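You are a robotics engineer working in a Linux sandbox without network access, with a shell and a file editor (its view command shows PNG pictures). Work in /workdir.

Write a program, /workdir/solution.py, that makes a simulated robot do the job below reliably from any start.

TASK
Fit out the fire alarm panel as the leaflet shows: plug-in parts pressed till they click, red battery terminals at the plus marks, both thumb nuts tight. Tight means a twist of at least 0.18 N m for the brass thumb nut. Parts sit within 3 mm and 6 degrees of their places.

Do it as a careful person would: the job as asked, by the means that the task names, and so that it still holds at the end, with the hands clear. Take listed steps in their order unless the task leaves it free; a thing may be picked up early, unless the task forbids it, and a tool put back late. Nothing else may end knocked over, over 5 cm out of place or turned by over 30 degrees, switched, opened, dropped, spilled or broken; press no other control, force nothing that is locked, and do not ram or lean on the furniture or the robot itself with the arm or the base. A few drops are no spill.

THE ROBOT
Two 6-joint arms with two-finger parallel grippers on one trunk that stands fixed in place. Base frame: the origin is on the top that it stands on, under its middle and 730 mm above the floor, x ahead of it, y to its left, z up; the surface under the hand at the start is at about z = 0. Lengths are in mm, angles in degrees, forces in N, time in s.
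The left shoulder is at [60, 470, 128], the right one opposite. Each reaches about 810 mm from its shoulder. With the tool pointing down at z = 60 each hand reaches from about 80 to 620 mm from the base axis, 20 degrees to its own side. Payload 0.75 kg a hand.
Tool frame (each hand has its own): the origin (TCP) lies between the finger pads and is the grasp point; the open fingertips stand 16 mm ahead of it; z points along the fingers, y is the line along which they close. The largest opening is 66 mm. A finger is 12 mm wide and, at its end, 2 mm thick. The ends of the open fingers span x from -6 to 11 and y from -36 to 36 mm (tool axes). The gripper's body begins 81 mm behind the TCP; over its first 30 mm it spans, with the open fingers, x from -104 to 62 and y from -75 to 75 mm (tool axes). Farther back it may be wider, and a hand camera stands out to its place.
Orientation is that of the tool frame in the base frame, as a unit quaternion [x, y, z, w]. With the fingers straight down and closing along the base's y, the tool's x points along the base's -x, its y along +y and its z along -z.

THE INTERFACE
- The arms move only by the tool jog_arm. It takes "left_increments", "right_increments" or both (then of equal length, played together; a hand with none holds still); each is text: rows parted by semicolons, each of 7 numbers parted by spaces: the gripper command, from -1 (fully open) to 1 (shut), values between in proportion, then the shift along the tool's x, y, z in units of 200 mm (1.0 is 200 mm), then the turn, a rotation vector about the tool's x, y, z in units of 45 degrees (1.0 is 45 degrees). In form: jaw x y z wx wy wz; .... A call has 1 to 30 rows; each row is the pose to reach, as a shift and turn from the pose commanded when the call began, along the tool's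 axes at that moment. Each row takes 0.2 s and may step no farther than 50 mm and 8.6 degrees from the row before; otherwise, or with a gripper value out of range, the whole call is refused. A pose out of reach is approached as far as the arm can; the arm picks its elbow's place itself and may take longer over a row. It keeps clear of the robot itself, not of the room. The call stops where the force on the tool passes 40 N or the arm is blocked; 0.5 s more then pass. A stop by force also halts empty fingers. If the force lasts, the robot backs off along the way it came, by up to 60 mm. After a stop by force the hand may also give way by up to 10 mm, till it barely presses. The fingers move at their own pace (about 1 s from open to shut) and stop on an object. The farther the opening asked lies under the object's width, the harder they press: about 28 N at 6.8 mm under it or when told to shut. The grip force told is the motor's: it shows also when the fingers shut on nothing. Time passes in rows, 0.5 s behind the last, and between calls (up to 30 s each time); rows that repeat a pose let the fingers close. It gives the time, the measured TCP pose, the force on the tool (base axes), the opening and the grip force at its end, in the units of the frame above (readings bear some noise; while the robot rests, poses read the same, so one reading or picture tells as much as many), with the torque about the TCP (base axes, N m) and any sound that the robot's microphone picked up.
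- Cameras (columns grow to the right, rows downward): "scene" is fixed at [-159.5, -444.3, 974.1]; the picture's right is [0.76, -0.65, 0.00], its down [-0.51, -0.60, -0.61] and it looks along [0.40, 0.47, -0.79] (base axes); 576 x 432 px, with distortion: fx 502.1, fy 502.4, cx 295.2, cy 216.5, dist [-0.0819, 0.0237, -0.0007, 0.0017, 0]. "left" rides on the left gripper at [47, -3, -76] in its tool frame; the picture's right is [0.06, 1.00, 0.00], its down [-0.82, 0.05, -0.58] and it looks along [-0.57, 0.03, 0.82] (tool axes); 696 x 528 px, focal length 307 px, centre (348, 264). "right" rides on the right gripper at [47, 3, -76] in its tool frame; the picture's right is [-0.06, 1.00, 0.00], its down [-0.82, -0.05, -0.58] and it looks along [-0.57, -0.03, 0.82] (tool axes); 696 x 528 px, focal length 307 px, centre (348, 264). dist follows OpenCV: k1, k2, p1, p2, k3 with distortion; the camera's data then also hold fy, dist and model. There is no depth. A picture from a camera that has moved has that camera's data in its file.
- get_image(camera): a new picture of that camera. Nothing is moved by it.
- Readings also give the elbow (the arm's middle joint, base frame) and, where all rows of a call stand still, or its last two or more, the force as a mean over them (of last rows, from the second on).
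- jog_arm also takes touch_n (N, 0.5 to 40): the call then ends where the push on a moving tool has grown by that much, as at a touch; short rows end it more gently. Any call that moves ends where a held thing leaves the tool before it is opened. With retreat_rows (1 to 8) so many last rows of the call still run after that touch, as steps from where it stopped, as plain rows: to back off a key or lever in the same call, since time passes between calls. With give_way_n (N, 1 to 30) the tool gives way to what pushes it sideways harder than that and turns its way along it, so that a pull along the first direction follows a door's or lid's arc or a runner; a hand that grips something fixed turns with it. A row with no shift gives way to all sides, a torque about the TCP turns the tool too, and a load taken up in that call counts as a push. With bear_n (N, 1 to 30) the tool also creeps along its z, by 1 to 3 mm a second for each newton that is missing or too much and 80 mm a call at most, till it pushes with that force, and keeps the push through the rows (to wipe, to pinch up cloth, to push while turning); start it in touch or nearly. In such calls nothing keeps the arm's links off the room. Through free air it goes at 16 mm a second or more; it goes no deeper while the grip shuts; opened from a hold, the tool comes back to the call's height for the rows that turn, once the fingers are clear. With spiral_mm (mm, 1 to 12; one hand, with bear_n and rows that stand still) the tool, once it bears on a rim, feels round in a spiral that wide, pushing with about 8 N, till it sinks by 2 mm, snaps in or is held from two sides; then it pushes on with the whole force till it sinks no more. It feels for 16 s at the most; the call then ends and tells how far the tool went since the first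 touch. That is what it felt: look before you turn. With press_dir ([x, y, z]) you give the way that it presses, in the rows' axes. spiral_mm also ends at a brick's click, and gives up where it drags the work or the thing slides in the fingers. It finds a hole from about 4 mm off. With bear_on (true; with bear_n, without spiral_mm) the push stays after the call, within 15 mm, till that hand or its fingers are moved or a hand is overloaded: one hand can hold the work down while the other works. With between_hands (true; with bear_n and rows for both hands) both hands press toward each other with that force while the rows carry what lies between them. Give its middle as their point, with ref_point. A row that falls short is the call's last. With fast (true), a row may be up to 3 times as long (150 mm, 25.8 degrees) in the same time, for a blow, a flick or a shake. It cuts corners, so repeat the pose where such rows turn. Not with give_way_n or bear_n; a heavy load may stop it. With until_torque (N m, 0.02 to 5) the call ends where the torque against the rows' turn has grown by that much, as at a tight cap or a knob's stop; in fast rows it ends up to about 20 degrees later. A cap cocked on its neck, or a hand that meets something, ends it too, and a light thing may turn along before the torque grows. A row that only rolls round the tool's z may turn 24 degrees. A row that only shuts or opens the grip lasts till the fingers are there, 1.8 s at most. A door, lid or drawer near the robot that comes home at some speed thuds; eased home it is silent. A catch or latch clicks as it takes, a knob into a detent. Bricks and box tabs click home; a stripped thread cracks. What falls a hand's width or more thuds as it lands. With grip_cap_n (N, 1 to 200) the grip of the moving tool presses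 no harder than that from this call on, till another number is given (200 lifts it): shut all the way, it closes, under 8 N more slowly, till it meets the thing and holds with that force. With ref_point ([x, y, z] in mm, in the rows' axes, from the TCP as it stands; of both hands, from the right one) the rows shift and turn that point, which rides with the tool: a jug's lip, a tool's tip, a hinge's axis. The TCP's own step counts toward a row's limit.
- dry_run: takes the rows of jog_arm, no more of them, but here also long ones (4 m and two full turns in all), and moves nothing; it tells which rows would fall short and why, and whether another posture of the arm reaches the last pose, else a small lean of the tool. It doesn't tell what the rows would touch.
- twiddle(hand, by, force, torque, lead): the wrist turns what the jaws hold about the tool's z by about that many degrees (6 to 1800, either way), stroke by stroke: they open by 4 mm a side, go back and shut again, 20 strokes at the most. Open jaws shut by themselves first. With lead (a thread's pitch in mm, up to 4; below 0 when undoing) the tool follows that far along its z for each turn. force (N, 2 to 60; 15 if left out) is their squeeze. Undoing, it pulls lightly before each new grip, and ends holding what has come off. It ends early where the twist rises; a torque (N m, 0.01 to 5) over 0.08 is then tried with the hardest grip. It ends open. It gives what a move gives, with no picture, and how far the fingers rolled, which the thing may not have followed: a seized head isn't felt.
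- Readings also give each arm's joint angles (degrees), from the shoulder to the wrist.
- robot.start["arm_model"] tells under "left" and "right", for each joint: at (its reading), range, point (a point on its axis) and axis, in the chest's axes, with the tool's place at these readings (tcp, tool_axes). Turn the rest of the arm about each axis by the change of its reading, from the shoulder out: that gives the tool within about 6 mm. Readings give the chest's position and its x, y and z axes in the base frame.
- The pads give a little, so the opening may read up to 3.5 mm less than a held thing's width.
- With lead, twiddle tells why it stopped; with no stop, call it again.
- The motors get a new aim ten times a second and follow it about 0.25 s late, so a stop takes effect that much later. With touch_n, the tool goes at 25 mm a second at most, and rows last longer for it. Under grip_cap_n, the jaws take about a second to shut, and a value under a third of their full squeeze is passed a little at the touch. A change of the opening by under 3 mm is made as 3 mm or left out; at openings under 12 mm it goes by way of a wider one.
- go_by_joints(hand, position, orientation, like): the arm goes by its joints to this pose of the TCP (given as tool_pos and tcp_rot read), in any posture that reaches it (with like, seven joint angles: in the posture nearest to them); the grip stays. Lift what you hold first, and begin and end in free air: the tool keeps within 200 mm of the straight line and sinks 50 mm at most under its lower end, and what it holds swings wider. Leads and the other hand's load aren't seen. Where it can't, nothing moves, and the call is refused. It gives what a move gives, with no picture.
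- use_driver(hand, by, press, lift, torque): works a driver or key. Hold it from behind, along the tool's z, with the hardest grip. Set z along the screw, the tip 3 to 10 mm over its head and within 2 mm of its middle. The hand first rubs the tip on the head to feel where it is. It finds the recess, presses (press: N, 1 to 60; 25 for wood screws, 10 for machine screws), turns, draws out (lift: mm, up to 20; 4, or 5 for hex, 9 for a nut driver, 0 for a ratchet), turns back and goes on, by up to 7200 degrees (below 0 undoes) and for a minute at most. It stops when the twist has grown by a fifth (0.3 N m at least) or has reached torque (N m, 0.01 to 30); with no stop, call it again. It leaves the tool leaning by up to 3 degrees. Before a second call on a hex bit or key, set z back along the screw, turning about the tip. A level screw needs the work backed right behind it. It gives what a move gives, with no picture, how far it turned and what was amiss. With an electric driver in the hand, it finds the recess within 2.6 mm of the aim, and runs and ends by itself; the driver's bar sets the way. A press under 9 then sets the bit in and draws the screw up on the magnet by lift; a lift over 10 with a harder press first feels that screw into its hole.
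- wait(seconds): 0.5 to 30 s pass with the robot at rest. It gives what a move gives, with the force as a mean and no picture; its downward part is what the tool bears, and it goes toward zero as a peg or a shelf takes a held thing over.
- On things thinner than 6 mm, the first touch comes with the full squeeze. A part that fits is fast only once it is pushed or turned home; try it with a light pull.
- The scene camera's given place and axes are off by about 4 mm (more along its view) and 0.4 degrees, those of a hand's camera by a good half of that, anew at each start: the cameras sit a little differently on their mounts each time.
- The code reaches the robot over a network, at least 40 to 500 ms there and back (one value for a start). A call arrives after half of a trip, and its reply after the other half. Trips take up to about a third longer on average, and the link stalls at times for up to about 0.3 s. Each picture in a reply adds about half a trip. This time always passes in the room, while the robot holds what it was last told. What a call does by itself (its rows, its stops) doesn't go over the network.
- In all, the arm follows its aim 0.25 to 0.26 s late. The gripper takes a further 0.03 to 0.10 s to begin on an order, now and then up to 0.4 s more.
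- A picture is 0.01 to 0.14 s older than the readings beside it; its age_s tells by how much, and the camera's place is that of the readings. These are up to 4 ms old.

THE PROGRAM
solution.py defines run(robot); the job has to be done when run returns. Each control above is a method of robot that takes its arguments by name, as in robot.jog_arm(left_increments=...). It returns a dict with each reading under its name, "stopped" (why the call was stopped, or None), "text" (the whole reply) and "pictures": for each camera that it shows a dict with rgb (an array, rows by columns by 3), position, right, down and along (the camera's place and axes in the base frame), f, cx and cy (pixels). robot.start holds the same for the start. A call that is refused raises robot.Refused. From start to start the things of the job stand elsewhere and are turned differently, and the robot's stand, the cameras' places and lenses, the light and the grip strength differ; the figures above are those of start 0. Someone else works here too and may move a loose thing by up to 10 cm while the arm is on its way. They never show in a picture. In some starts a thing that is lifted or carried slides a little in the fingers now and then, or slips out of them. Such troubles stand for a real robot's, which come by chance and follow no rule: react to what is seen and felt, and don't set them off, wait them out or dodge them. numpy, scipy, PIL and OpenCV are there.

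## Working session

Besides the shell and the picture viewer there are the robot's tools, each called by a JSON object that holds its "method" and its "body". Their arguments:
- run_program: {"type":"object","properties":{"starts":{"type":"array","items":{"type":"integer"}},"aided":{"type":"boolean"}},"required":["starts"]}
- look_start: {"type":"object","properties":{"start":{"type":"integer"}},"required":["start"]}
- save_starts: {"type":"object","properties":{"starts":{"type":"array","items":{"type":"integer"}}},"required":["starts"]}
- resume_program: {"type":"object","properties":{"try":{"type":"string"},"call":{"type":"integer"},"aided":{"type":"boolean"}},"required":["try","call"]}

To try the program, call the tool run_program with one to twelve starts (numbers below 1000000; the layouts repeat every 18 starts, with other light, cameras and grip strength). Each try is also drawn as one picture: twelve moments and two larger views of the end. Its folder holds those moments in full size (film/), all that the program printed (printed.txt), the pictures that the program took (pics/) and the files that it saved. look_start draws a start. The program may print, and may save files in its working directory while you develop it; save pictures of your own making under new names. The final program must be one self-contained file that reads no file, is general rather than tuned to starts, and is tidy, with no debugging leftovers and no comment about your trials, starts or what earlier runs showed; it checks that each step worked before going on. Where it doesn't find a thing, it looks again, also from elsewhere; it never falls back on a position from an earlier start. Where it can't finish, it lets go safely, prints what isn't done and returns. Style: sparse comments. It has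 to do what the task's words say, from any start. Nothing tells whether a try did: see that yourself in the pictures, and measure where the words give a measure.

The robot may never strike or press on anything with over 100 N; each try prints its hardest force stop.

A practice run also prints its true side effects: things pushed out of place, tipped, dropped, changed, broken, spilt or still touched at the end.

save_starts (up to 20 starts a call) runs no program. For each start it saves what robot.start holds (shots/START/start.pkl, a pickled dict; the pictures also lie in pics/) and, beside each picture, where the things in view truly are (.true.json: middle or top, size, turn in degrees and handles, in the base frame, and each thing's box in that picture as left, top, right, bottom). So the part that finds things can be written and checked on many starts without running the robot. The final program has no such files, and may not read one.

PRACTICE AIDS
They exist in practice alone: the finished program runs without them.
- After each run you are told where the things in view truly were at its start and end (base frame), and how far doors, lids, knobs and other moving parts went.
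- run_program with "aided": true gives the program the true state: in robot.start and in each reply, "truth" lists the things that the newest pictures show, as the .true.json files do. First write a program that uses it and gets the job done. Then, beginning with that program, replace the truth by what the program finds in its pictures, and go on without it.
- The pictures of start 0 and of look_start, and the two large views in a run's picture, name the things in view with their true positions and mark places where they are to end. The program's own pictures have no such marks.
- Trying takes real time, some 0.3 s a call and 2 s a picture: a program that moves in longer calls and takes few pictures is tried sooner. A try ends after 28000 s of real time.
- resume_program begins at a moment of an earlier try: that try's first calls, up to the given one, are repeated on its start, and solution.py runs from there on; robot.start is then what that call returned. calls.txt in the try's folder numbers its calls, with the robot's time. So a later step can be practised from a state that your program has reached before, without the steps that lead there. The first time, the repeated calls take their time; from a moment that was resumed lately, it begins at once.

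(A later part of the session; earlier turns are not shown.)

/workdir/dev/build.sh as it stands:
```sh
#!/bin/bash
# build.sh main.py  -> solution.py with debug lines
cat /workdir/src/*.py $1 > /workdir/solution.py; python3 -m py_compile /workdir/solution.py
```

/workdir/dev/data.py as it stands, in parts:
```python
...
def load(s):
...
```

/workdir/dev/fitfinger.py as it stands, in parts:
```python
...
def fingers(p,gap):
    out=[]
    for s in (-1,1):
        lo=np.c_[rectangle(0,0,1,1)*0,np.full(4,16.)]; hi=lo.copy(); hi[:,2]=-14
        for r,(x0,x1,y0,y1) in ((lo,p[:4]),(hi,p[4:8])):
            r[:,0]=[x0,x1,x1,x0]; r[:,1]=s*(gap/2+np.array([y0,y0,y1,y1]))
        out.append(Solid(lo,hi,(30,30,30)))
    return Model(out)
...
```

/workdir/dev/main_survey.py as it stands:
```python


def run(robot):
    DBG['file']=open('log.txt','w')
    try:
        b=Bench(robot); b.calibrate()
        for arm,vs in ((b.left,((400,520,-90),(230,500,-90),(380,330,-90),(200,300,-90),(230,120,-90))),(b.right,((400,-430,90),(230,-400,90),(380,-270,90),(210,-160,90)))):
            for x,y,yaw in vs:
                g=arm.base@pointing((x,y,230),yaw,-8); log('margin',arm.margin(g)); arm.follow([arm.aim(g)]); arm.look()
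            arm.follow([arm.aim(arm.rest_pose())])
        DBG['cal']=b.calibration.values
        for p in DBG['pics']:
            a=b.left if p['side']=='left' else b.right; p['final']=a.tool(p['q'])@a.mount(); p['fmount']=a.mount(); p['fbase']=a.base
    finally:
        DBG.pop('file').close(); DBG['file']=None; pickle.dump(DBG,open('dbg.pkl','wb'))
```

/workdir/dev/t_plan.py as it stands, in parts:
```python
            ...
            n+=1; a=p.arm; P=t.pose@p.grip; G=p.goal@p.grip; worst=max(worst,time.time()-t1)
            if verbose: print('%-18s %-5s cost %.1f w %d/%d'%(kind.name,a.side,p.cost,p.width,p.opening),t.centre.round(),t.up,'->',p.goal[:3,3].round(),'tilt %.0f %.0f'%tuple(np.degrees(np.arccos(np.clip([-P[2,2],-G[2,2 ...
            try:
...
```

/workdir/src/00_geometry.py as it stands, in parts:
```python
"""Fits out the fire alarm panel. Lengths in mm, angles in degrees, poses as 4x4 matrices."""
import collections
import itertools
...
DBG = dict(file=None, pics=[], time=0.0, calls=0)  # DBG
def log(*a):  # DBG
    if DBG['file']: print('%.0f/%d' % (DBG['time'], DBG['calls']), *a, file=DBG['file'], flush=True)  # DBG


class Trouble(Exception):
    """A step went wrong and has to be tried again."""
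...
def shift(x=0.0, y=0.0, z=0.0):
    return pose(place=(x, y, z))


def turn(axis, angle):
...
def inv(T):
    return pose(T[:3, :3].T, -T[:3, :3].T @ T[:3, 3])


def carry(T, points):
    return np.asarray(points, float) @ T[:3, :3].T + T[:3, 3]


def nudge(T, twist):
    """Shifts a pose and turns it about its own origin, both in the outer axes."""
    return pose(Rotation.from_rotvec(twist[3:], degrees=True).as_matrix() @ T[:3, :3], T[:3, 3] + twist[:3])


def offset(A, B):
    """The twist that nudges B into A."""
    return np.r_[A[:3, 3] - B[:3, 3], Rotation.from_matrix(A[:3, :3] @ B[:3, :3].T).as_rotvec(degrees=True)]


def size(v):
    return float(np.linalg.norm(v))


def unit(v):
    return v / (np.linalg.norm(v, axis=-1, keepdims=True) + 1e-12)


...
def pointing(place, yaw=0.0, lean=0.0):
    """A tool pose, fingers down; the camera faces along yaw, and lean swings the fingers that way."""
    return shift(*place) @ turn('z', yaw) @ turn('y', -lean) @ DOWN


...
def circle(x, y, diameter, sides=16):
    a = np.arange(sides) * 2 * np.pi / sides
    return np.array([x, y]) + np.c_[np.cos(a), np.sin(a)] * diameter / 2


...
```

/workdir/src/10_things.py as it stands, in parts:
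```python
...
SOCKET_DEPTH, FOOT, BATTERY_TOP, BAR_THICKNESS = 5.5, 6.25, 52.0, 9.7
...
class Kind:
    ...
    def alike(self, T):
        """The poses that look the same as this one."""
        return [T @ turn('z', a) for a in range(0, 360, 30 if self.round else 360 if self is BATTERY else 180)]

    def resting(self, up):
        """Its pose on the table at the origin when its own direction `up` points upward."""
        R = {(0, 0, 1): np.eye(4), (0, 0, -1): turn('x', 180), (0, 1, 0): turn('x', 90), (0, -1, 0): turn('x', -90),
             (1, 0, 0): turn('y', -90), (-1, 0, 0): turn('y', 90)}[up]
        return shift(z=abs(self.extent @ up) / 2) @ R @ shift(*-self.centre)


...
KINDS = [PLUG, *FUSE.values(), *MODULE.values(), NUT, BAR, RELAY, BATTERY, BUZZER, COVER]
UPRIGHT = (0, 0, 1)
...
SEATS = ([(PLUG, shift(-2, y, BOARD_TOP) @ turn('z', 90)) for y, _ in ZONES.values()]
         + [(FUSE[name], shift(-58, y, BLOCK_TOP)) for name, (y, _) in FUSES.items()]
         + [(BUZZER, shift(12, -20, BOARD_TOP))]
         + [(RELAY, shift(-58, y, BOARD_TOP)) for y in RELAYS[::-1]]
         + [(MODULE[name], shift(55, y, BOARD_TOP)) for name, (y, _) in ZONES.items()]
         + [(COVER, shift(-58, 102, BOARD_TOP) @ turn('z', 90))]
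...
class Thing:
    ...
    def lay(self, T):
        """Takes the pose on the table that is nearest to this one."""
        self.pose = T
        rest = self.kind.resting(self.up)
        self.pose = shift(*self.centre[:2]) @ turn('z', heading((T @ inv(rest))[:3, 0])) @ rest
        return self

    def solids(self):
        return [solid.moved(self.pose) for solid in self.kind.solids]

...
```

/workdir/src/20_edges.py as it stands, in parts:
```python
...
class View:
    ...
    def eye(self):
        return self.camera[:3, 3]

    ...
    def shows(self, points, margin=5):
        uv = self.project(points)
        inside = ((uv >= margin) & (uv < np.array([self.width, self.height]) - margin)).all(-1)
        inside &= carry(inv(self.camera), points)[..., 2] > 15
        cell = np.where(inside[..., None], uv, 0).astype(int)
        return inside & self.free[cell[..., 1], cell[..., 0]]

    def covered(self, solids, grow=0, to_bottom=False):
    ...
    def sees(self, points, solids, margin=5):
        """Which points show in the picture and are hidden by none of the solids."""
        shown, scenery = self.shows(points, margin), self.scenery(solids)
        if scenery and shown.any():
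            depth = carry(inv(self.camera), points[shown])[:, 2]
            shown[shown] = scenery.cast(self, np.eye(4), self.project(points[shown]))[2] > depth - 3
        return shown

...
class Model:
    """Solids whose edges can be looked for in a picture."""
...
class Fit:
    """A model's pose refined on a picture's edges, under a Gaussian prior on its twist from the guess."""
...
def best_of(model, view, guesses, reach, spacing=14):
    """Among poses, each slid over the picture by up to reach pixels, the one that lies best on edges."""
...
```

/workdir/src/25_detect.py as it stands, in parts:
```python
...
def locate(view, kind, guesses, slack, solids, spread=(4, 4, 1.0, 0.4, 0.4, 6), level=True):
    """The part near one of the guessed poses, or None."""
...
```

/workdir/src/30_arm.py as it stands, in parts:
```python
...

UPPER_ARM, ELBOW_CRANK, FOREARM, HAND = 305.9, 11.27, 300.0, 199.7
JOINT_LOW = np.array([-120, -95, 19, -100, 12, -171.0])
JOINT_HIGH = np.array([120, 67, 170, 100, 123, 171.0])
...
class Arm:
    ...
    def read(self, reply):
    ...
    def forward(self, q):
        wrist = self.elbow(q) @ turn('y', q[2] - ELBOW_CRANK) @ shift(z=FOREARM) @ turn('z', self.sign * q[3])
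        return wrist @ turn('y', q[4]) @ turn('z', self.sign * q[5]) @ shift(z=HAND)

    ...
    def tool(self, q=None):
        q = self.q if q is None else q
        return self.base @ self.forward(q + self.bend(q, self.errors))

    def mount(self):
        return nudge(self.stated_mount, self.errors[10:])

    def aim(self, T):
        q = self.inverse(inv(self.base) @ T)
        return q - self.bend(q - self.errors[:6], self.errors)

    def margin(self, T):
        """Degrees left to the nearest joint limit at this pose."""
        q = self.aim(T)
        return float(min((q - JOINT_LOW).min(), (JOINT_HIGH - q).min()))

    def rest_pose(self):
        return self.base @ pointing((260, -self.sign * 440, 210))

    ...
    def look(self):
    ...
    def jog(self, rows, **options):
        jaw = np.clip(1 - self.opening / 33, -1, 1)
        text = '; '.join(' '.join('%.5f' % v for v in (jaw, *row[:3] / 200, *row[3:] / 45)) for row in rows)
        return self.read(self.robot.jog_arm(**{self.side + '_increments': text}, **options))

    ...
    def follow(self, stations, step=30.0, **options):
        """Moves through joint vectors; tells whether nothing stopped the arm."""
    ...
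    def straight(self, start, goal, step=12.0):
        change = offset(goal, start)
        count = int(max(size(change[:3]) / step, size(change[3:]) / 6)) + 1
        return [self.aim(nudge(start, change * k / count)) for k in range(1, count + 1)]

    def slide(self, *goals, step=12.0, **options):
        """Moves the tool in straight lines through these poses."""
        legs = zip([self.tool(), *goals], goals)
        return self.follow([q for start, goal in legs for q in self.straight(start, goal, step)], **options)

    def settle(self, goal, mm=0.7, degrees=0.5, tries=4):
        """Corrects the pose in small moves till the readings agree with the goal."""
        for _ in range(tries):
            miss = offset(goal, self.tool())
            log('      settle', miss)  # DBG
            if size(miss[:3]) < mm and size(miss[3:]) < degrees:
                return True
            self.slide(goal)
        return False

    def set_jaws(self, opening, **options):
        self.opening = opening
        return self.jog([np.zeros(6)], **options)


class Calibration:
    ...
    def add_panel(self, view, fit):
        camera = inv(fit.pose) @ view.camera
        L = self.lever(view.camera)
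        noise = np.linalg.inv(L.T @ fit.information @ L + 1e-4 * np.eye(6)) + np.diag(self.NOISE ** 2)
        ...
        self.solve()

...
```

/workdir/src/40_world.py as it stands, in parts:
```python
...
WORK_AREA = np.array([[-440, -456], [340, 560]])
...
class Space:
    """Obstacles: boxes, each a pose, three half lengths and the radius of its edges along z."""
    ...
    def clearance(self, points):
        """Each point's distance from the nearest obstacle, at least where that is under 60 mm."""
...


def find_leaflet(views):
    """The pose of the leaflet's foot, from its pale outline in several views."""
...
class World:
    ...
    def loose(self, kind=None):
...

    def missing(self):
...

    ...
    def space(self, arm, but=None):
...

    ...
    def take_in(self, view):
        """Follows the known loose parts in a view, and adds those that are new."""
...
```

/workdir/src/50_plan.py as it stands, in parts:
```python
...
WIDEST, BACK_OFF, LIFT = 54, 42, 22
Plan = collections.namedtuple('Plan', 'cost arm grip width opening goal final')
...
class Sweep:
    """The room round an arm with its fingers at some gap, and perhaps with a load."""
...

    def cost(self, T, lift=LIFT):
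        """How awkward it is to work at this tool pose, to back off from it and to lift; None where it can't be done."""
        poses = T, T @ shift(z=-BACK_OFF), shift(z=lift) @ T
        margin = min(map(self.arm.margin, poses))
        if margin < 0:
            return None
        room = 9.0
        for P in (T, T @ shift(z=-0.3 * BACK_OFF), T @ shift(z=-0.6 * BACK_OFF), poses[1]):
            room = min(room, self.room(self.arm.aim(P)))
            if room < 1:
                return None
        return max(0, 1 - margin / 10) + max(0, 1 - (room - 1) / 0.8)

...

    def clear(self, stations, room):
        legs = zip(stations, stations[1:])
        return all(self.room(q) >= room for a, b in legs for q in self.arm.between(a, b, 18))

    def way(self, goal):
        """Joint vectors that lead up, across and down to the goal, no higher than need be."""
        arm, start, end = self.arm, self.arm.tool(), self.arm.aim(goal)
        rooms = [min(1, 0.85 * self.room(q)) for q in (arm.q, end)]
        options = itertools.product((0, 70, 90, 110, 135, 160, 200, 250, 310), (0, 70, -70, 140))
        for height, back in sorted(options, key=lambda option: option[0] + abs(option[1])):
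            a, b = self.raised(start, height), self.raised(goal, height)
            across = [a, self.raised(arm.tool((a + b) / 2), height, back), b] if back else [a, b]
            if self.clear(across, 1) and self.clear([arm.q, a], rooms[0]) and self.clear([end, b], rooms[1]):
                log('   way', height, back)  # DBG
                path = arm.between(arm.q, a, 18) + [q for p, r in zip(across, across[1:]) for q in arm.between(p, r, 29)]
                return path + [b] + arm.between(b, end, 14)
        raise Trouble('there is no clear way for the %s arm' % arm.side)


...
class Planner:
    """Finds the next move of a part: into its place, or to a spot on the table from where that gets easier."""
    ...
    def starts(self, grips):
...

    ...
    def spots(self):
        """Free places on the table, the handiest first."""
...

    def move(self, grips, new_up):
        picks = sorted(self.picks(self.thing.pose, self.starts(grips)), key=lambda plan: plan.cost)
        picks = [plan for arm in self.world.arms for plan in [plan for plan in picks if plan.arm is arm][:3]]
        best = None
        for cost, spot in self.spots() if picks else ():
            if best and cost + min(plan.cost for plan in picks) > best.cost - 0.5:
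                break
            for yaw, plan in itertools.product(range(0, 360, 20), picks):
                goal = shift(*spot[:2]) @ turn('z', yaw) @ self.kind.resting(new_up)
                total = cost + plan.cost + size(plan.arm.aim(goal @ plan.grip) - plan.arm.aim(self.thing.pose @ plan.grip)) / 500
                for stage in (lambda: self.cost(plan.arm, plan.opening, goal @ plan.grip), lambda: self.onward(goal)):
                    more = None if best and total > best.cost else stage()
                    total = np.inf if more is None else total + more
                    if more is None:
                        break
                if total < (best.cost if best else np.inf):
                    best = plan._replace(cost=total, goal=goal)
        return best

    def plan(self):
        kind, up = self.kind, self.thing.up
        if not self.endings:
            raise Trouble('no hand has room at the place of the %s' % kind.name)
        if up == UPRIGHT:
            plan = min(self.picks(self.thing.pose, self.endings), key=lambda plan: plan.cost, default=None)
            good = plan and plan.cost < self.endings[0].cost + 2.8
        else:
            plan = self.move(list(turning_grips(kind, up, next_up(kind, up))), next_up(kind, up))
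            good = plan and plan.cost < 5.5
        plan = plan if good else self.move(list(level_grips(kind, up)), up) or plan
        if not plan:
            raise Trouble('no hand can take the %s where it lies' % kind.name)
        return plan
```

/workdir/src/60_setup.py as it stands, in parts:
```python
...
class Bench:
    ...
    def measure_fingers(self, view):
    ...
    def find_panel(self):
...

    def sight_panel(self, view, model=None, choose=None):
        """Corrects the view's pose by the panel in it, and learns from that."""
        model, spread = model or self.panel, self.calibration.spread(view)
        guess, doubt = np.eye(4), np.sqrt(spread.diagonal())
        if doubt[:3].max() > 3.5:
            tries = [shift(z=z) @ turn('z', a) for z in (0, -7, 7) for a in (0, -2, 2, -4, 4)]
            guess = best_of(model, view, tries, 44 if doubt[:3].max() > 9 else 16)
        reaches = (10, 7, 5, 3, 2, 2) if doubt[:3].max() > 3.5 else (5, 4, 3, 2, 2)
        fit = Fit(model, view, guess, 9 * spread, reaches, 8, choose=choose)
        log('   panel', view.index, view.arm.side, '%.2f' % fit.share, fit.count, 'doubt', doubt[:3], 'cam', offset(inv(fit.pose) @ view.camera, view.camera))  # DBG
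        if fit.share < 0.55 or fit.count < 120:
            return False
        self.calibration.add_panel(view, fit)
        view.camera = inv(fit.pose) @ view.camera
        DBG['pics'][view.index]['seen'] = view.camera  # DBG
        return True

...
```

```bash
cd /workdir; python3 - <<'E'
p='src/30_arm.py'; s=open(p).read()
s=s.replace("UPPER_ARM, ELBOW_CRANK, FOREARM, HAND = 305.9, 11.27, 300.0, 199.7","UPPER_ARM, ELBOW_CRANK, FOREARM, HAND, REACH = 305.9, 11.27, 300.0, 199.7, 603.0")
s=s.replace("""    def margin(self, T):""","""    def reachable(self, T):
        \"\"\"The pose, leaning just so far that the wrist is within reach.\"\"\"
        ray = T[:3, 3] - carry(self.base, self.shoulder)
        allowed = np.arccos(np.clip((size(ray) ** 2 + HAND ** 2 - REACH ** 2) / (2 * size(ray) * HAND), -1, 1))
        excess = np.degrees(np.arccos(np.clip(unit(ray) @ T[:3, 2], -1, 1)) - allowed)
        return nudge(T, np.r_[0, 0, 0, excess * unit(np.cross(T[:3, 2], ray))]) if excess > 0 else T

    def margin(self, T):""")
s=s.replace("return [self.aim(nudge(start, change * k / count)) for k","return [self.aim(self.reachable(nudge(start, change * k / count))) for k")
s=s.replace("""        for _ in range(tries):
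            miss = offset(goal, self.tool())""","""        for _ in range(tries):
            miss = offset(self.reachable(goal), self.tool())""")
open(p,'w').write(s)
p='src/50_plan.py'; s=open(p).read()
a=s.index("    def cost(self, T, lift=LIFT)"); b=s.index("    def clear(self")
s=s[:a]+'''    def cost(self, T):
        """How awkward it is to work at this tool pose, to back off from it and to lift; None where it can't be done."""
        arm = self.arm
        margin, room = arm.margin(T), 9.0
        if margin < 0 or min(arm.margin(arm.reachable(P)) for P in (T @ shift(z=-BACK_OFF), shift(z=LIFT) @ T)) < 0:
            return None
        for share in (0, 0.3, 0.6, 1):
            room = min(room, self.room(arm.aim(arm.reachable(T @ shift(z=-share * BACK_OFF)))))
            if room < 1:
                return None
        return max(0, 1 - margin / 14) + max(0, 1 - (room - 1) / 0.8)

    def raised(self, T, height, back=0):
        T = self.arm.reachable(shift(-back, 0, max(height - T[2, 3], 0)) @ T)
        return np.clip(self.arm.aim(T), JOINT_LOW, JOINT_HIGH)

'''+s[b:]
s=s.replace("arm, start, end = self.arm, self.arm.tool(), self.arm.aim(goal)","arm, start, end = self.arm, self.arm.tool(), self.raised(goal, 0)")
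a=s.index("    def move(self, grips"); b=s.index("    def plan(self)")
s=s[:a]+'''    def move(self, grips, new_up):
        picks = sorted(self.picks(self.thing.pose, self.starts(grips)), key=lambda plan: plan.cost)
        picks = [plan for arm in self.world.arms for plan in [plan for plan in picks if plan.arm is arm][:3]]
        best = Plan(np.inf, *[None] * 6)
        for cost, spot in self.spots() if picks else ():
            if cost + min(plan.cost for plan in picks) > best.cost - 0.5:
                break
            for yaw in range(0, 360, 20):
                goal = shift(*spot[:2]) @ turn('z', yaw) @ self.kind.resting(new_up)
                onward = self.onward(goal) if any(plan.arm.margin(goal @ plan.grip) > 0 for plan in picks) else None
                for plan in picks if onward is not None else ():
                    swing = size(plan.arm.aim(goal @ plan.grip) - plan.arm.aim(self.thing.pose @ plan.grip))
                    total = cost + plan.cost + onward + swing / 500
                    more = self.cost(plan.arm, plan.opening, goal @ plan.grip) if total < best.cost else None
                    if more is not None and total + more < best.cost:
                        best = plan._replace(cost=total + more, goal=goal)
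        return best if best.arm else None

'''+s[b:]
open(p,'w').write(s)
E
dev/build.sh dev/main_survey.py; export OMP_NUM_THREADS=1 OPENBLAS_NUM_THREADS=1; (timeout 560 python3 dev/t_plan.py 0 1 2 3 4 5 6 7 8 > /tmp/a.txt 2>&1 &); timeout 560 python3 dev/t_plan.py 9 10 11 12 13 14 15 16 17 > /tmp/b.txt 2>&1; sleep 10; cat /tmp/a.txt /tmp/b.txt
```

```text
0 38 moves 19 s worst 2
1 38 moves 42 s worst 21
2 35 moves 28 s worst 10
3 WAY terminal plug there is no clear way for the left arm
3 39 moves 29 s worst 2
4 41 moves 33 s worst 6
5 38 moves 70 s worst 45
6 42 moves 38 s worst 9
7 WAY relay there is no clear way for the left arm
7 41 moves 54 s worst 32
9 TROUBLE no hand can take the buzzer where it lies [  94.59 -199.62   13.  ]
9 38 moves 26 s worst 2
10 LOOP thumb nut
10 42 moves 274 s worst 48
11 35 moves 29 s worst 13
12 41 moves 51 s worst 26
13 38 moves 22 s worst 2
14 WAY orange fuse there is no clear way for the left arm
14 36 moves 31 s worst 11
15 39 moves 28 s worst 2
16 38 moves 21 s worst 2
17 WAY brown fuse there is no clear way for the left arm
17 37 moves 27 s worst 3
```

```bash
cd /workdir; python3 - <<'E'
p='src/60_setup.py'; s=open(p).read()
a=s.index("    def sight_panel(")
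s=s[:a]+'''    def sight_panel(self, view, model):
        """The panel as the view shows it, or None."""
        spread = self.calibration.spread(view)
        guess, doubt = np.eye(4), np.sqrt(spread.diagonal())[:3].max()
        if doubt > 3.5:
            tries = [shift(z=z) @ turn('z', a) for z in (0, -7, 7) for a in (0, -2, 2, -4, 4)]
            guess = best_of(model, view, tries, 44 if doubt > 9 else 16)
        fit = Fit(model, view, guess, 9 * spread, (10, 7, 5, 3, 2, 2) if doubt > 3.5 else (8, 5, 3, 2, 2), 8)
        log('   panel', view.index, view.arm.side, '%.2f' % fit.share, fit.count, 'doubt %.1f' % doubt, 'tool', offset(inv(fit.pose) @ view.tool, view.tool))  # DBG
        DBG['pics'][view.index]['seen'] = inv(fit.pose) @ view.camera  # DBG
        return fit if fit.share > 0.55 and fit.count > 100 else None

    def calibrate(self):
        """Returns the views that were taken for it."""
        self.right.follow([self.right.aim(self.right.rest_pose())])
        self.find_panel()
        views = []
        for arm in self.arms:
            side = -arm.sign
            for x, y, z, yaw, lean in ((-20, 110, 190, 0, -15), (-30, 130, 150, -70, -30), (-40, 120, 140, 50, -35),
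                                       (-130, 130, 130, -10, 25), (-30, 140, 130, -150, -20)):
                goal = pointing((x, side * y + 10, z), side * yaw, lean)
                while arm.margin(goal) < 2 and abs(goal[1, 3]) < 260:
                    goal = shift(-6, side * 10) @ goal
                arm.follow([arm.aim(goal)])
                views.append(arm.look())
                fit = self.sight_panel(views[-1], self.panel)
                if fit:
                    self.calibration.add_panel(views[-1], fit)
            arm.follow([arm.aim(arm.rest_pose())])
            views.append(arm.look())
            self.measure_fingers(views[-1])
        log('calibration', self.calibration.values)  # DBG
        for view in views:
            view.mount = view.arm.mount()
            view.camera = view.arm.tool(view.q) @ view.mount
            DBG['pics'][view.index].update(final=view.camera, fmount=view.mount)  # DBG
        return views


'''
open(p,'w').write(s)
p='src/30_arm.py'; s=open(p).read()
s=s.replace("""    def set_jaws(""","""    def press(self, force, rows=2, **options):
        \"\"\"Bears straight down with that force; tells whether something clicked.\"\"\"
        down = -self.forward(self.q)[2, :3]
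        self.jog([np.zeros(6)] * rows, bear_n=force, press_dir=down.round(4).tolist(), **options)
        log('   press', force, options, self.text.replace('\\n', ' | '))  # DBG
        return 'click' in self.text

    def set_jaws(""")
open(p,'w').write(s)
E
cat > src/70_job.py <<'E'
# ---------------------------------------------------------------- the job

class Job(Bench):
    def __init__(self, robot):
        super().__init__(robot)
        self.world, self.failed = None, []

    def travel(self, arm, goal, opening=None, load=None):
        """Moves through free air; the other arm gets out of the way first."""
        other = self.arms[1 - self.arms.index(arm)]
        if size(offset(other.tool(), other.rest_pose())[:3]) > 25:
            self.travel(other, other.rest_pose(), 66)
        box = load and Thing(load.kind, inv(arm.tool()) @ load.pose).box()
        path = Sweep(arm, self.world.space(arm, load), max(arm.gap, opening or 0), box, 5).way(goal)
        arm.opening = arm.opening if opening is None else opening
        if not arm.follow(path):
            raise Trouble('the %s arm was stopped: %s' % (arm.side, arm.stopped))

    def survey(self, done, near=None):
        """Looks the table over, most thoroughly near that place, till done() holds."""
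        (x0, y0), (x1, y1) = WORK_AREA
        cells = np.array(list(itertools.product(np.arange(x0 + 70, x1 - 40, 35.0), np.arange(y0 + 25, y1 - 25, 35.0), [10.0])))
        cells = cells[Space(self.world.fixed).clearance(cells) > 8]
        wish = np.ones(len(cells)) if near is None else 0.1 + 10 * np.exp(-((cells - near) ** 2).sum(1) / 110 ** 2)
        while self.unread and not done():
            self.world.take_in(self.unread[0])
            wish[self.covers(self.unread.pop(0), cells)] *= 0.15
        stands = []
        for arm in self.arms if not done() else ():
            sweep, view = Sweep(arm, self.world.space(arm), 66, extra=10), self.blanks[arm]
            for x, y, yaw in itertools.product((170, 290, 410, 500), range(-100, 521, 120), range(-135, 181, 45)):
                T = arm.base @ pointing((x, -arm.sign * y, 170), yaw, -15)
                if arm.margin(T) > 3 and sweep.room(arm.aim(T)) > 1.3:
                    view.camera = T @ view.mount
                    stands.append((arm, T, self.covers(view, cells)))
        for _ in range(24):
            if done():
                break
            gains = [wish[seen].sum() / (1 + size(arm.aim(T) - arm.q) / 400) for arm, T, seen in stands]
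            arm, T, seen = stands.pop(int(np.argmax(gains)))
            log('survey', arm.side, T[:3, 3], '%.1f' % max(gains), [k.name for k in self.world.missing()])  # DBG
            self.travel(arm, T, 66)
            self.world.take_in(arm.look())
            wish[seen] *= 0.15

    def covers(self, view, cells):
        around = cells[:, None] + np.c_[circle(0, 0, 44, 4), np.zeros(4)]
        close = np.linalg.norm(cells - view.eye, axis=1) < 360
        return close & view.shows(around).all(1) & view.sees(cells, self.world.backdrop)

    def take(self, thing, plan):
        arm, world, before = plan.arm, self.world, thing.pose
        self.travel(arm, before @ plan.grip @ shift(z=-BACK_OFF), plan.opening)
        view = arm.look()
        seen = locate(view, thing.kind, [before], 10, world.solids(thing))
        log('   hover', view.index, np.array(DBG['last'][:4]), seen and offset(seen.pose, before))  # DBG
        if not seen:
            world.things.remove(thing)
        world.take_in(view)
        if not seen or size(seen.centre - carry(before, thing.kind.centre)) > 10:
            raise Trouble('the %s is not where it was' % thing.kind.name)
        goal = seen.pose @ plan.grip
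        arm.slide(goal @ shift(z=-16), goal)
        arm.settle(goal, 1.3, 1.5, 2)
        log('   at grip', offset(goal, arm.tool()), arm.force)  # DBG
        arm.set_jaws(0)
        log('   gap', arm.gap, plan.width)  # DBG
        if not -5 < arm.gap - plan.width < 3:
            self.let_go(arm, plan.opening)
            raise Trouble('the %s was not gripped well' % thing.kind.name)
        self.held = inv(plan.grip)
        arm.slide(shift(z=LIFT) @ arm.tool())

    def let_go(self, arm, opening):
        arm.set_jaws(opening)
        arm.slide(arm.tool() @ shift(z=-BACK_OFF))

    def bring(self, thing, plan, height):
        thing.pose = plan.arm.tool() @ self.held
        self.travel(plan.arm, shift(z=height) @ plan.goal @ inv(self.held), load=thing)

    def see_grip(self, view, thing):
        """Measures how the part sits between the fingers."""
        tool, centre = view.tool, carry(self.held, thing.kind.centre)
        axes = np.kron(np.eye(2), tool[:3, :3])
        spread = axes @ np.diag(np.array([3, 1, 3, 1.5, 6, 1.5]) ** 2) @ axes.T
        guesses = [tool @ shift(*centre) @ turn('y', a) @ shift(*-centre) @ self.held for a in (0, -12, 12)]
        seen = locate(view, thing.kind, guesses, 7, self.world.solids(thing), spread, False)
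        log('   in hand', view.index, np.array(DBG['last'][:4]), offset(inv(tool) @ DBG['last'][5] @ shift(*thing.kind.centre), self.held @ shift(*thing.kind.centre)))  # DBG
        DBG['pics'][view.index].update(held=(KINDS.index(thing.kind), inv(tool) @ DBG['last'][5]), guess=self.held)  # DBG
        if seen:
            self.held = inv(tool) @ seen.pose
        return bool(seen)

    def put_down(self, thing, plan):
        arm = plan.arm
        self.bring(thing, plan, LIFT)
        self.see_grip(arm.look(), thing)
        goal = shift(z=-0.3) @ plan.goal @ inv(self.held)
        arm.slide(shift(z=8) @ goal, shift(z=3) @ goal, goal)
        log('   put', offset(goal, arm.tool()), arm.force)  # DBG
        self.let_go(arm, plan.opening)
        thing.lay(plan.goal)

    def line_up(self, thing, plan, height):
        """Brings the held part to that height straight over its place, by what the camera shows of both."""
        arm = plan.arm
        model = Model(self.world.panel + [s for other in self.world.things if other.fitted for s in other.solids()])
        for _ in range(3):
            view = arm.look()
            self.see_grip(view, thing)
            view.free &= ~view.covered(Thing(thing.kind, view.tool @ self.held).solids(), 4)
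            fit = self.sight_panel(view, model)
            seat = fit.pose @ plan.goal if fit else plan.goal
            goal = shift(z=height) @ seat @ inv(self.held)
            miss = offset(shift(z=height) @ seat, view.tool @ self.held)
            log('   line up', miss)  # DBG
            if size(miss[:2]) < 0.7 and abs(miss[2]) < 2 and size(miss[3:]) < 1.2:
                break
            arm.slide(goal)
            arm.settle(goal, 0.7, 0.6, 2)
        return seat

    def plug_in(self, thing, plan):
        arm = plan.arm
        self.bring(thing, plan, SOCKET_DEPTH + 10)
        seat = self.line_up(thing, plan, SOCKET_DEPTH + 2.5)
        arm.press(15, spiral_mm=3)
        log('   pressed', offset(arm.tool() @ self.held, seat))  # DBG
        self.let_go(arm, plan.width + 6)
        thing.pose, thing.fitted = plan.goal, True
        view = arm.look()
        fit = self.sight_panel(view, self.panel)
        seen = locate(view, thing.kind, [fit.pose @ plan.goal], 4, self.world.solids(thing), (1, 1, 3, 3, 3, 3), False)
        log('   seated', view.index, np.array(DBG['last'][:4]), offset(DBG['last'][5], fit.pose @ plan.goal))  # DBG

    def fit(self, kind, seat):
        for _ in range(8):
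            if not self.world.loose(kind):
                self.survey(lambda: self.world.loose(kind))
            thing = min(self.world.loose(kind), key=lambda thing: size(thing.centre - seat[:3, 3]) - 500 * (thing.up == UPRIGHT))
            plan = Planner(self.world, thing, kind.alike(seat), self.failed).plan()
            log('PLAN', kind.name, plan.arm.side, 'cost %.1f' % plan.cost, plan.width, plan.opening, thing.centre, thing.up, '->', plan.goal[:3, 3], plan.final, plan.arm.aim(thing.pose @ plan.grip).round(), plan.arm.aim(plan.goal @ plan.grip).round())  # DBG
            try:
                self.take(thing, plan)
                if plan.final:
                    return self.plug_in(thing, plan)
                self.put_down(thing, plan)
            except Trouble as trouble:
                log('TROUBLE', trouble)  # DBG

    def begin(self):
        views = self.calibrate()
        self.unread, self.blanks = views, {view.arm: copy.copy(view) for view in views}
        self.world = World(self.arms, find_leaflet(views))
        self.survey(lambda: not self.world.missing())


E
sed -i 's/^import collections$/import collections\nimport copy/' src/00_geometry.py
cat > dev/main_part.py <<'E'
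def run(robot):
    DBG['file']=open('log.txt','w')
    try:
        job=Job(robot); job.begin()
        for kind,seat in [SEATS[i] for i in (0,1,4,7,8,10)]:
            job.fit(kind,seat)
    finally:
        DBG.pop('file').close(); DBG['file']=None; DBG.pop('last',None); pickle.dump(DBG,open('dbg.pkl','wb'))
E
dev/build.sh dev/main_part.py
```

```text
(no output)
```

{"method": "run_program", "body": {"starts": [0], "aided": true}}

```text
start 0: the program ran to its end; ended at 641 s after 248 calls; force stops 0; side effects: none; picture: runs/009_start0/film.png
truly, at the start (base frame, mm): standby battery middle [426.0, -213.0, 29.0], turned -86.0 degrees; standby battery middle [438.0, -320.0, 29.0], turned 113.0 degrees; red clamp bar middle [335.0, -273.0, 5.0], turned -78.0 degrees; red zone module middle [250.0, 251.0, 9.0], turned -86.0 degrees; green terminal plug middle [123.0, 151.0, 8.0], turned -147.0 degrees; yellow zone module middle [202.0, 421.0, 9.0], turned 10.0 degrees; green terminal plug middle [225.0, 95.0, 8.0], turned 14.0 degrees; green zone module middle [424.0, 292.0, 9.0], turned 109.0 degrees; green terminal plug middle [182.0, 168.0, 8.0], turned 94.0 degrees; blue zone module middle [361.0, 490.0, 9.0], turned 147.0 degrees; green terminal plug middle [201.0, 49.0, 8.0], turned -13.0 degrees; purple fuse middle [553.0, 421.0, 6.0], turned 35.0 degrees; orange fuse middle [492.0, 272.0, 6.0], turned -148.0 degrees; brown fuse middle [333.0, 308.0, 6.0], turned 118.0 degrees; white relay middle [288.0, 320.0, 11.0], turned 90.0 degrees; white relay middle [582.0, 315.0, 11.0], turned -14.0 degrees
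truly, at the end (base frame, mm): standby battery middle [426.0, -213.0, 29.0], turned -86.0 degrees; standby battery middle [438.0, -320.0, 29.0], turned 113.0 degrees; red clamp bar middle [335.0, -273.0, 5.0], turned -78.0 degrees; red zone module middle [250.0, 251.0, 9.0], turned -86.0 degrees; green terminal plug middle [123.0, 151.0, 8.0], turned -147.0 degrees; yellow zone module middle [202.0, 421.0, 9.0], turned 10.0 degrees; green terminal plug middle [388.0, 62.0, 21.0], turned -90.0 degrees; green zone module middle [424.0, 292.0, 9.0], turned 109.0 degrees; green terminal plug middle [182.0, 168.0, 8.0], turned 94.0 degrees; blue zone module middle [445.0, 62.0, 31.0], turned -90.0 degrees; green terminal plug middle [357.0, 94.0, 18.0], turned -79.0 degrees; orange fuse middle [492.0, 272.0, 6.0], turned -148.0 degrees; brown fuse middle [253.0, 364.0, 6.0], turned -89.0 degrees; white relay middle [332.0, 37.0, 29.0], turned 90.0 degrees; black buzzer middle [402.0, 30.0, 24.0], turned 119.0 degrees; clear fuse cover middle [183.0, -227.0, 15.0], turned -141.0 degrees
```

```bash
cd /workdir; grep -v "   panel\|   way\|settle\|   new" runs/009_start0/log.txt | sed 's/left_tcp_rot[^|]*|//; s/right_[^|]*|//g; s/chest[^|]*|//g; s/left_elbow[^|]*|//; s/left_joint[^|]*|//' | cut -c1-520 | tail -110
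```

```text
212/74    gap 20.0 21.0
222/78    in hand 23 [ 0.98  0.98  0.83 -0.  ] [-0.77 -0.14  1.37 -0.04 -0.98  0.04]
224/79    put [-0.87  0.9  -1.28  0.31 -0.21  0.06] [1.4 0.4 2.7]
228/81 PLAN terminal plug left cost 0.1 15.0 29.0 [-220.    14.    10.5] (0, 0, 1) -> [-2.  52.   9.8] True [76. 23. 98. -4. 59. 35.] [ 50.  34.  76.  -4.  70. -41.]
235/83    hover 24 [0.62 0.79 1.   0.08] [ 2.01 -2.16  0.59  0.06  0.05 -0.93]
243/84    at grip [-0.44 -0.49  0.48  0.2   0.31  0.1 ] [0.1 0.3 1.3]
245/85    gap 14.0 15.0
250/88    in hand 25 [ 0.59  0.56  0.82 -0.  ] [ 3.69 -0.54  5.68  1.23  3.46  0.17]
250/88    line up [ 2.37 -6.05 -2.08 -3.37 -1.66 -0.36]
255/92    in hand 26 [ 0.36  0.7   0.89 -0.  ] [ 6.79  0.   -2.96  0.02 21.48  0.39]
255/92    line up [-3.42  0.59 -3.32  0.18  0.29 -0.42]
258/95    in hand 27 [ 0.39  0.64  0.9  -0.  ] [ 2.41 -0.05  4.85 -0.35 16.1  -0.12]
258/95    line up [-0.73 -0.01  0.34 -0.01  0.24  0.08]
281/99    press 15 {'spiral_mm': 3} time_s: 280.8 | left_tool_pos: [387.4, 90.7, 40.2] |  left_contact_force: [1.2, 5.0, 10.8] | left_mean force: [0.01, 1.68, 8.59] | left_ft_torque: [0.16, 0.14, -0.06] | left_finger_gap: 14.0 | left_gripper_force: 27.9 |            left joints allow a turn about the tool's z of: [130.0, -210.0] | the left tool went since the first touch: [-4.0, -0.3, -0.8] |  chest axes: [[1.0, 0.0, 0.0001], [0.0, 1.0, 0.0], [-0.0001, 0.0, 1.0]]
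281/99    pressed [-2.36 -1.63 -2.67 -0.15 -0.96  2.68]
284/102    seated 28 [ 0.39  0.64  0.9  -0.  ] [ 0.63  4.74  3.09 16.1  -0.64  0.4 ]
284/102 PLAN brown fuse left cost 1.5 23.0 37.0 [-57.15 257.58   6.  ] (0, 1, 0) -> [-20. 314.   0.] False [ 41.  29.  98. -17.  86. -17.] [  -2.   33.  101.   32.   91. -148.]
288/104    hover 29 [ 0.39  0.64  0.9  -0.  ] None
288/104 TROUBLE the brown fuse is not where it was
288/104 PLAN brown fuse left cost 2.4 23.0 37.0 [ -5.39 280.8    6.  ] (0, 1, 0) -> [-20. 314.   0.] False [ 35.  30.  94. -21.  84. -26.] [  -2.   35.  100.   33.   93. -149.]
296/106    hover 30 [0.76 0.98 1.   0.03] [-0.06  0.63  0.14 -0.23 -0.1   0.18]
302/109    at grip [ 0.01  0.58  0.54  0.17 -0.01 -0.14] [-0.8  0.2  1. ]
303/110    gap 22.0 23.0
311/112    stopped: stopped in row 30 (left hand): the held thing left the tool; the commanded pose is now the measured one
311/112 TROUBLE the left arm was stopped: stopped in row 30 (left hand): the held thing left the tool; the commanded pose is now the measured one
311/112 PLAN brown fuse left cost 1.0 23.0 37.0 [ -3.76 281.1   26.3 ] (0, 1, 0) -> [-20. 314.   0.] False [ 36.  32.  89. -22.  93. -26.] [  -1.   31.  103.   31.   88. -148.]
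320/115    hover 31 [0.42 0.98 0.33 0.03] None
320/115 TROUBLE the brown fuse is not where it was
320/115 PLAN brown fuse left cost 1.7 23.0 37.0 [-135.74  313.5     6.  ] (0, 1, 0) -> [-95. 364.   0.] False [ -6.  -8. 157.  55.  46.  46.] [ 57.   8. 146. -63.  63. 153.]
334/118    hover 32 [0.83 0.97 1.   0.01] [-3.94  1.91 -0.36  0.31  0.08 -0.25]
340/121    at grip [  2.83 -14.71 -20.13   0.37  -0.33  -0.39] [-0.3  0.6  1.4]
342/122    gap 0.0 23.0
346/124 TROUBLE the brown fuse was not gripped well
346/124 PLAN brown fuse left cost 2.0 23.0 37.0 [-139.64  315.42    6.  ] (0, 1, 0) -> [-45. 339.   0.] False [ -4. -10. 157.  51.  45.  52.] [  -6.   30.  107.   30.   90. -152.]
348/126    hover 33 [0.83 0.97 1.   0.01] [ 0.03 -0.34 -0.32  0.31  0.08  0.08]
354/129    at grip [  2.06 -13.56 -16.66  -0.02  -0.1   -0.16] [0.6 0.9 0.9]
356/130    gap 0.0 23.0
360/132 TROUBLE the brown fuse was not gripped well
360/132 PLAN brown fuse left cost 2.0 23.0 37.0 [-139.62  315.08    6.  ] (0, 1, 0) -> [-45. 339.   0.] False [ -4. -10. 157.  51.  45.  52.] [  -6.   30.  107.   30.   90. -152.]
362/134    hover 34 [0.83 0.97 1.   0.  ] [ 0.    0.01 -0.52  0.33  0.08  0.05]
368/137    at grip [  1.97 -10.59 -16.76   0.09  -0.21  -0.09] [1.3 0.3 1.2]
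370/138    gap 0.0 23.0
374/140 TROUBLE the brown fuse was not gripped well
374/140 PLAN brown fuse left cost 2.0 23.0 37.0 [-139.63  315.09    6.  ] (0, 1, 0) -> [-45. 339.   0.] False [ -4. -10. 157.  51.  45.  52.] [  -6.   30.  107.   30.   90. -152.]
376/142    hover 35 [0.77 0.97 1.   0.01] [-0.1   0.08 -0.12  0.22  0.06 -0.21]
382/145    at grip [  2.2  -10.98 -15.89   0.04  -0.23  -0.12] [-1.1  0.3  1. ]
384/146    gap 0.0 23.0
388/148 TROUBLE the brown fuse was not gripped well
388/148 PLAN brown fuse left cost 2.0 23.0 37.0 [-139.69  315.18    6.  ] (0, 1, 0) -> [-45. 339.   0.] False [ -4. -10. 157.  51.  45.  52.] [  -6.   30.  107.   30.   90. -152.]
390/150    hover 36 [0.83 0.97 1.   0.  ] [-0.12  0.06  0.03  0.25  0.05  0.04]
396/153    at grip [  2.97 -11.97 -15.83  -0.02  -0.11   0.05] [1.4 1.2 0.6]
398/154    gap 0.0 23.0
401/156 TROUBLE the brown fuse was not gripped well
401/156 PLAN buzzer left cost 3.2 22.0 30.0 [-144.1   129.08   11.  ] (0, 1, 0) -> [-195.   39.    0.] False [ 64.  34.  88. -12.  92. -12.] [ 97.  24. 119. -74.  61. 137.]
413/159    hover 37 [0.92 0.97 1.   0.03] [-1.1  -0.77 -1.36 -0.3   0.01  0.32]
419/160    at grip [ 0.26 -0.24  0.32 -0.23 -0.16 -0.18] [ 1.6 -2.4 -1.1]
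420/161    gap 20.0 22.0
428/164    in hand 38 [ 0.93  0.99  0.81 -0.  ] [-0.07 -0.06 -1.86 -0.22  1.98  0.14]
431/165    put [-0.74  2.58 -1.78  0.41  0.13  0.2 ] [0.3 1.4 6.8]
434/167 PLAN buzzer left cost 0.1 22.0 36.0 [-195.   39.   13.] (0, 0, 1) -> [ 12.  -20.    9.8] True [ 72.  20. 103.  -4.  58.   1.] [ 54.  49.  49.  -4.  82. -67.]
442/169    hover 39 [0.82 0.85 1.   0.06] [ 4.96 -1.09 -0.08  0.09  0.29  5.88]
448/170    at grip [-0.46  0.02 -0.04 -0.01  0.36 -0.25] [-0.3 -0.5  1.2]
450/171    gap 20.0 22.0
456/174    in hand 40 [ 0.66  0.87  0.82 -0.  ] [-0.76  0.09 -0.14  1.04  1.77  0.41]
456/174    line up [ 0.41  1.48 -8.39 -1.95 -0.63  0.42]
459/177    in hand 41 [ 0.8   0.88  0.83 -0.  ] [ 0.91 -0.43 -1.08  1.82  1.22 -0.07]
459/177    line up [-0.6  -0.45 -1.57 -1.8  -0.97 -0.27]
463/181    in hand 42 [ 0.71  0.88  0.82 -0.  ] [ 0.15 -0.2  -0.29  1.31 -0.35  0.4 ]
463/181    line up [-1.85 -0.49 -2.13 -0.43 -1.12  0.1 ]
477/185    press 15 {'spiral_mm': 3} time_s: 477.0 | left_tool_pos: [400.2, 25.1, 37.5] |  left_contact_force: [0.4, 1.3, 5.3] | left_mean force: [-2.33, 2.66, 8.48] | left_ft_torque: [0.13, 0.07, 0.03] | left_finger_gap: 20.0 | left_gripper_force: 27.8 |            left joints allow a turn about the tool's z of: [110.0, -240.0] | the left tool went since the first touch: [-1.6, 2.4, -4.4] |   stopped in row 2 (left hand): it sank and bears again, or is held from two sides; the commanded pose is now the measured on
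477/185    pressed [-1.14  1.51  0.83 -1.16 -0.93  0.98]
480/188    seated 43 [ 1.    0.87  1.   -0.  ] [-0.2   0.08 -0.32  2.23 -0.59 -2.09]
480/188 PLAN relay left cost 1.9 28.0 42.0 [-105.18  270.07   10.5 ] (0, 1, 0) -> [-70. 264.   0.] False [ 52.  18. 117. -26.  75. -27.] [   6.   25.  115.   38.   83. -148.]
485/190    hover 44 [0.94 0.98 1.   0.04] [ 2.95 -2.46 -0.96  0.18  0.    0.08]
490/192    at grip [-0.97 -0.43  0.52 -0.12 -0.03  0.04] [-1.   1.5  0.5]
491/193    gap 27.0 28.0
499/196    in hand 45 [0.95 0.97 0.86 0.04] [-0.39 -0.07  0.56  0.36  2.28  0.19]
502/197    put [-0.17  0.65 -0.63  0.14  0.29  0.04] [0.3 0.1 1.4]
505/199 PLAN relay left cost 0.1 21.0 35.0 [-70. 264.  18.] (0, 0, 1) -> [-58.  -13.    9.8] True [ 33.   4. 126.  -4.  51.  -8.] [59. 38. 69. -4. 73. 58.]
511/201    hover 46 [0.68 0.86 1.   0.03] [-0.23 -2.56 -0.19  0.26  0.35  2.55]
520/202    at grip [ 0.08 -0.69  0.62 -0.38 -0.01 -0.55] [-0.6  0.1  1.8]
521/203    gap 20.0 21.0
526/206    in hand 47 [0.47 0.99 0.57 0.1 ] [  78.4    99.66   35.04  -14.07  120.5  -120.26]
526/206    line up [-1.76 -0.13 -9.25 -0.27  0.23  0.09]
530/210    in hand 48 [0.47 0.99 0.57 0.1 ] [  76.98  100.17   24.43  -13.99  119.97 -120.73]
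530/210    line up [-0.52  0.53  0.73  0.23  0.15  0.12]
534/214    in hand 49 [0.47 0.99 0.57 0.1 ] [  76.31  101.01   25.08  -14.16  119.92 -120.37]
534/214    line up [-0.18  0.65  0.44  0.06  0.06 -0.19]
552/215    press 15 {'spiral_mm': 3} time_s: 552.5 | left_tool_pos: [334.9, 32.6, 45.6] |  left_contact_force: [0.4, 3.6, 3.6] | left_mean force: [0.0, 2.6, 8.92] | left_ft_torque: [-0.08, -0.1, 0.0] | left_finger_gap: 20.0 | left_gripper_force: 28.4 |            left joints allow a turn about the tool's z of: [230.0, -110.0] | the left tool went since the first touch: [-2.2, 1.5, -4.1] |  chest axes: [[1.0, 0.0, 0.0001], [0.0, 1.0, 0.0], [-0.0001, 0.0, 1.0]]
552/215    pressed [-1.87  0.21  1.24  0.03  0.22 -0.04]
556/218    seated 50 [0.47 0.99 0.57 0.1 ] [-80.6   82.44   0.26  14.1  120.4  120.01]
556/218 PLAN blue zone module left cost 1.3 46.0 60.0 [-32.37 440.8    9.  ] (0, 1, 0) -> [-32.37 440.8    0.  ] False [  9.  27. 103. -20.  86. -19.] [ 28.  19. 124. -51.  75. 146.]
563/220    hover 51 [0.95 0.98 1.   0.  ] [ 2.83 -0.38 -0.93 -0.24 -0.59 -0.05]
570/222    at grip [-0.43 -0.48  0.05 -0.22 -0.19 -0.15] [-2.4  0.8 -0.1]
572/223    gap 45.0 46.0
580/226    in hand 52 [0.96 0.99 0.9  0.  ] [ 0.19 -0.03  1.47  0.8   2.35  0.06]
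583/227    put [-0.78 -0.55 -0.85 -0.25 -0.22  0.15] [ 0.  -0.5  0.8]
586/229 PLAN blue zone module left cost 0.1 18.0 32.0 [-32.37 440.8   20.  ] (0, 0, 1) -> [55.  12.   9.8] True [ -2.   2. 127.  -4.  52.  -3.] [48. 50. 45. -4. 85. 47.]
593/231    hover 53 [0.96 0.81 1.   0.02] [-1.54  2.1  -0.18  0.22  0.58  0.98]
602/234    at grip [-0.77  0.01 -0.79 -0.07  0.39  0.13] [ 2.6  0.5 -1.2]
603/235    gap 17.0 18.0
610/238    in hand 54 [ 0.67  0.44  0.84 -0.  ] [-0.16  0.01  2.58 -0.16  9.12 -0.41]
610/238    line up [ 1.09  0.51 -7.71 -0.58 -0.02  0.17]
614/242    in hand 55 [ 0.53  0.47  0.83 -0.  ] [ 1.72 -0.08 -1.53 -0.36  9.62  0.73]
614/242    line up [-1.39  0.31 -1.02  0.03  0.47  0.07]
618/246    in hand 56 [ 0.6   0.44  0.85 -0.  ] [-1.09  0.24  5.76 -0.11  9.34 -0.92]
618/246    line up [-0.01 -0.28  1.03 -0.24 -0.07 -0.04]
637/247    press 15 {'spiral_mm': 3} time_s: 637.2 | left_tool_pos: [449.4, 58.8, 53.3] |  left_contact_force: [-3.4, 3.7, 9.8] | left_mean force: [-1.89, 1.27, 7.9] | left_ft_torque: [0.08, 0.08, -0.16] | left_finger_gap: 17.0 | left_gripper_force: 28.1 |            left joints allow a turn about the tool's z of: [220.0, -120.0] | the left tool went since the first touch: [0.2, 0.4, -0.2] |  chest axes: [[1.0, 0.0, 0.0001], [0.0, 1.0, 0.0], [-0.0001, 0.0, 1.0]]
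637/247    pressed [ 0.76 -0.31  5.72 -0.94 -0.74  0.44]
640/250    seated 57 [ 0.98  0.71  1.   -0.  ] [-0.99 -0.06  2.95  0.14  1.14  0.24]
```

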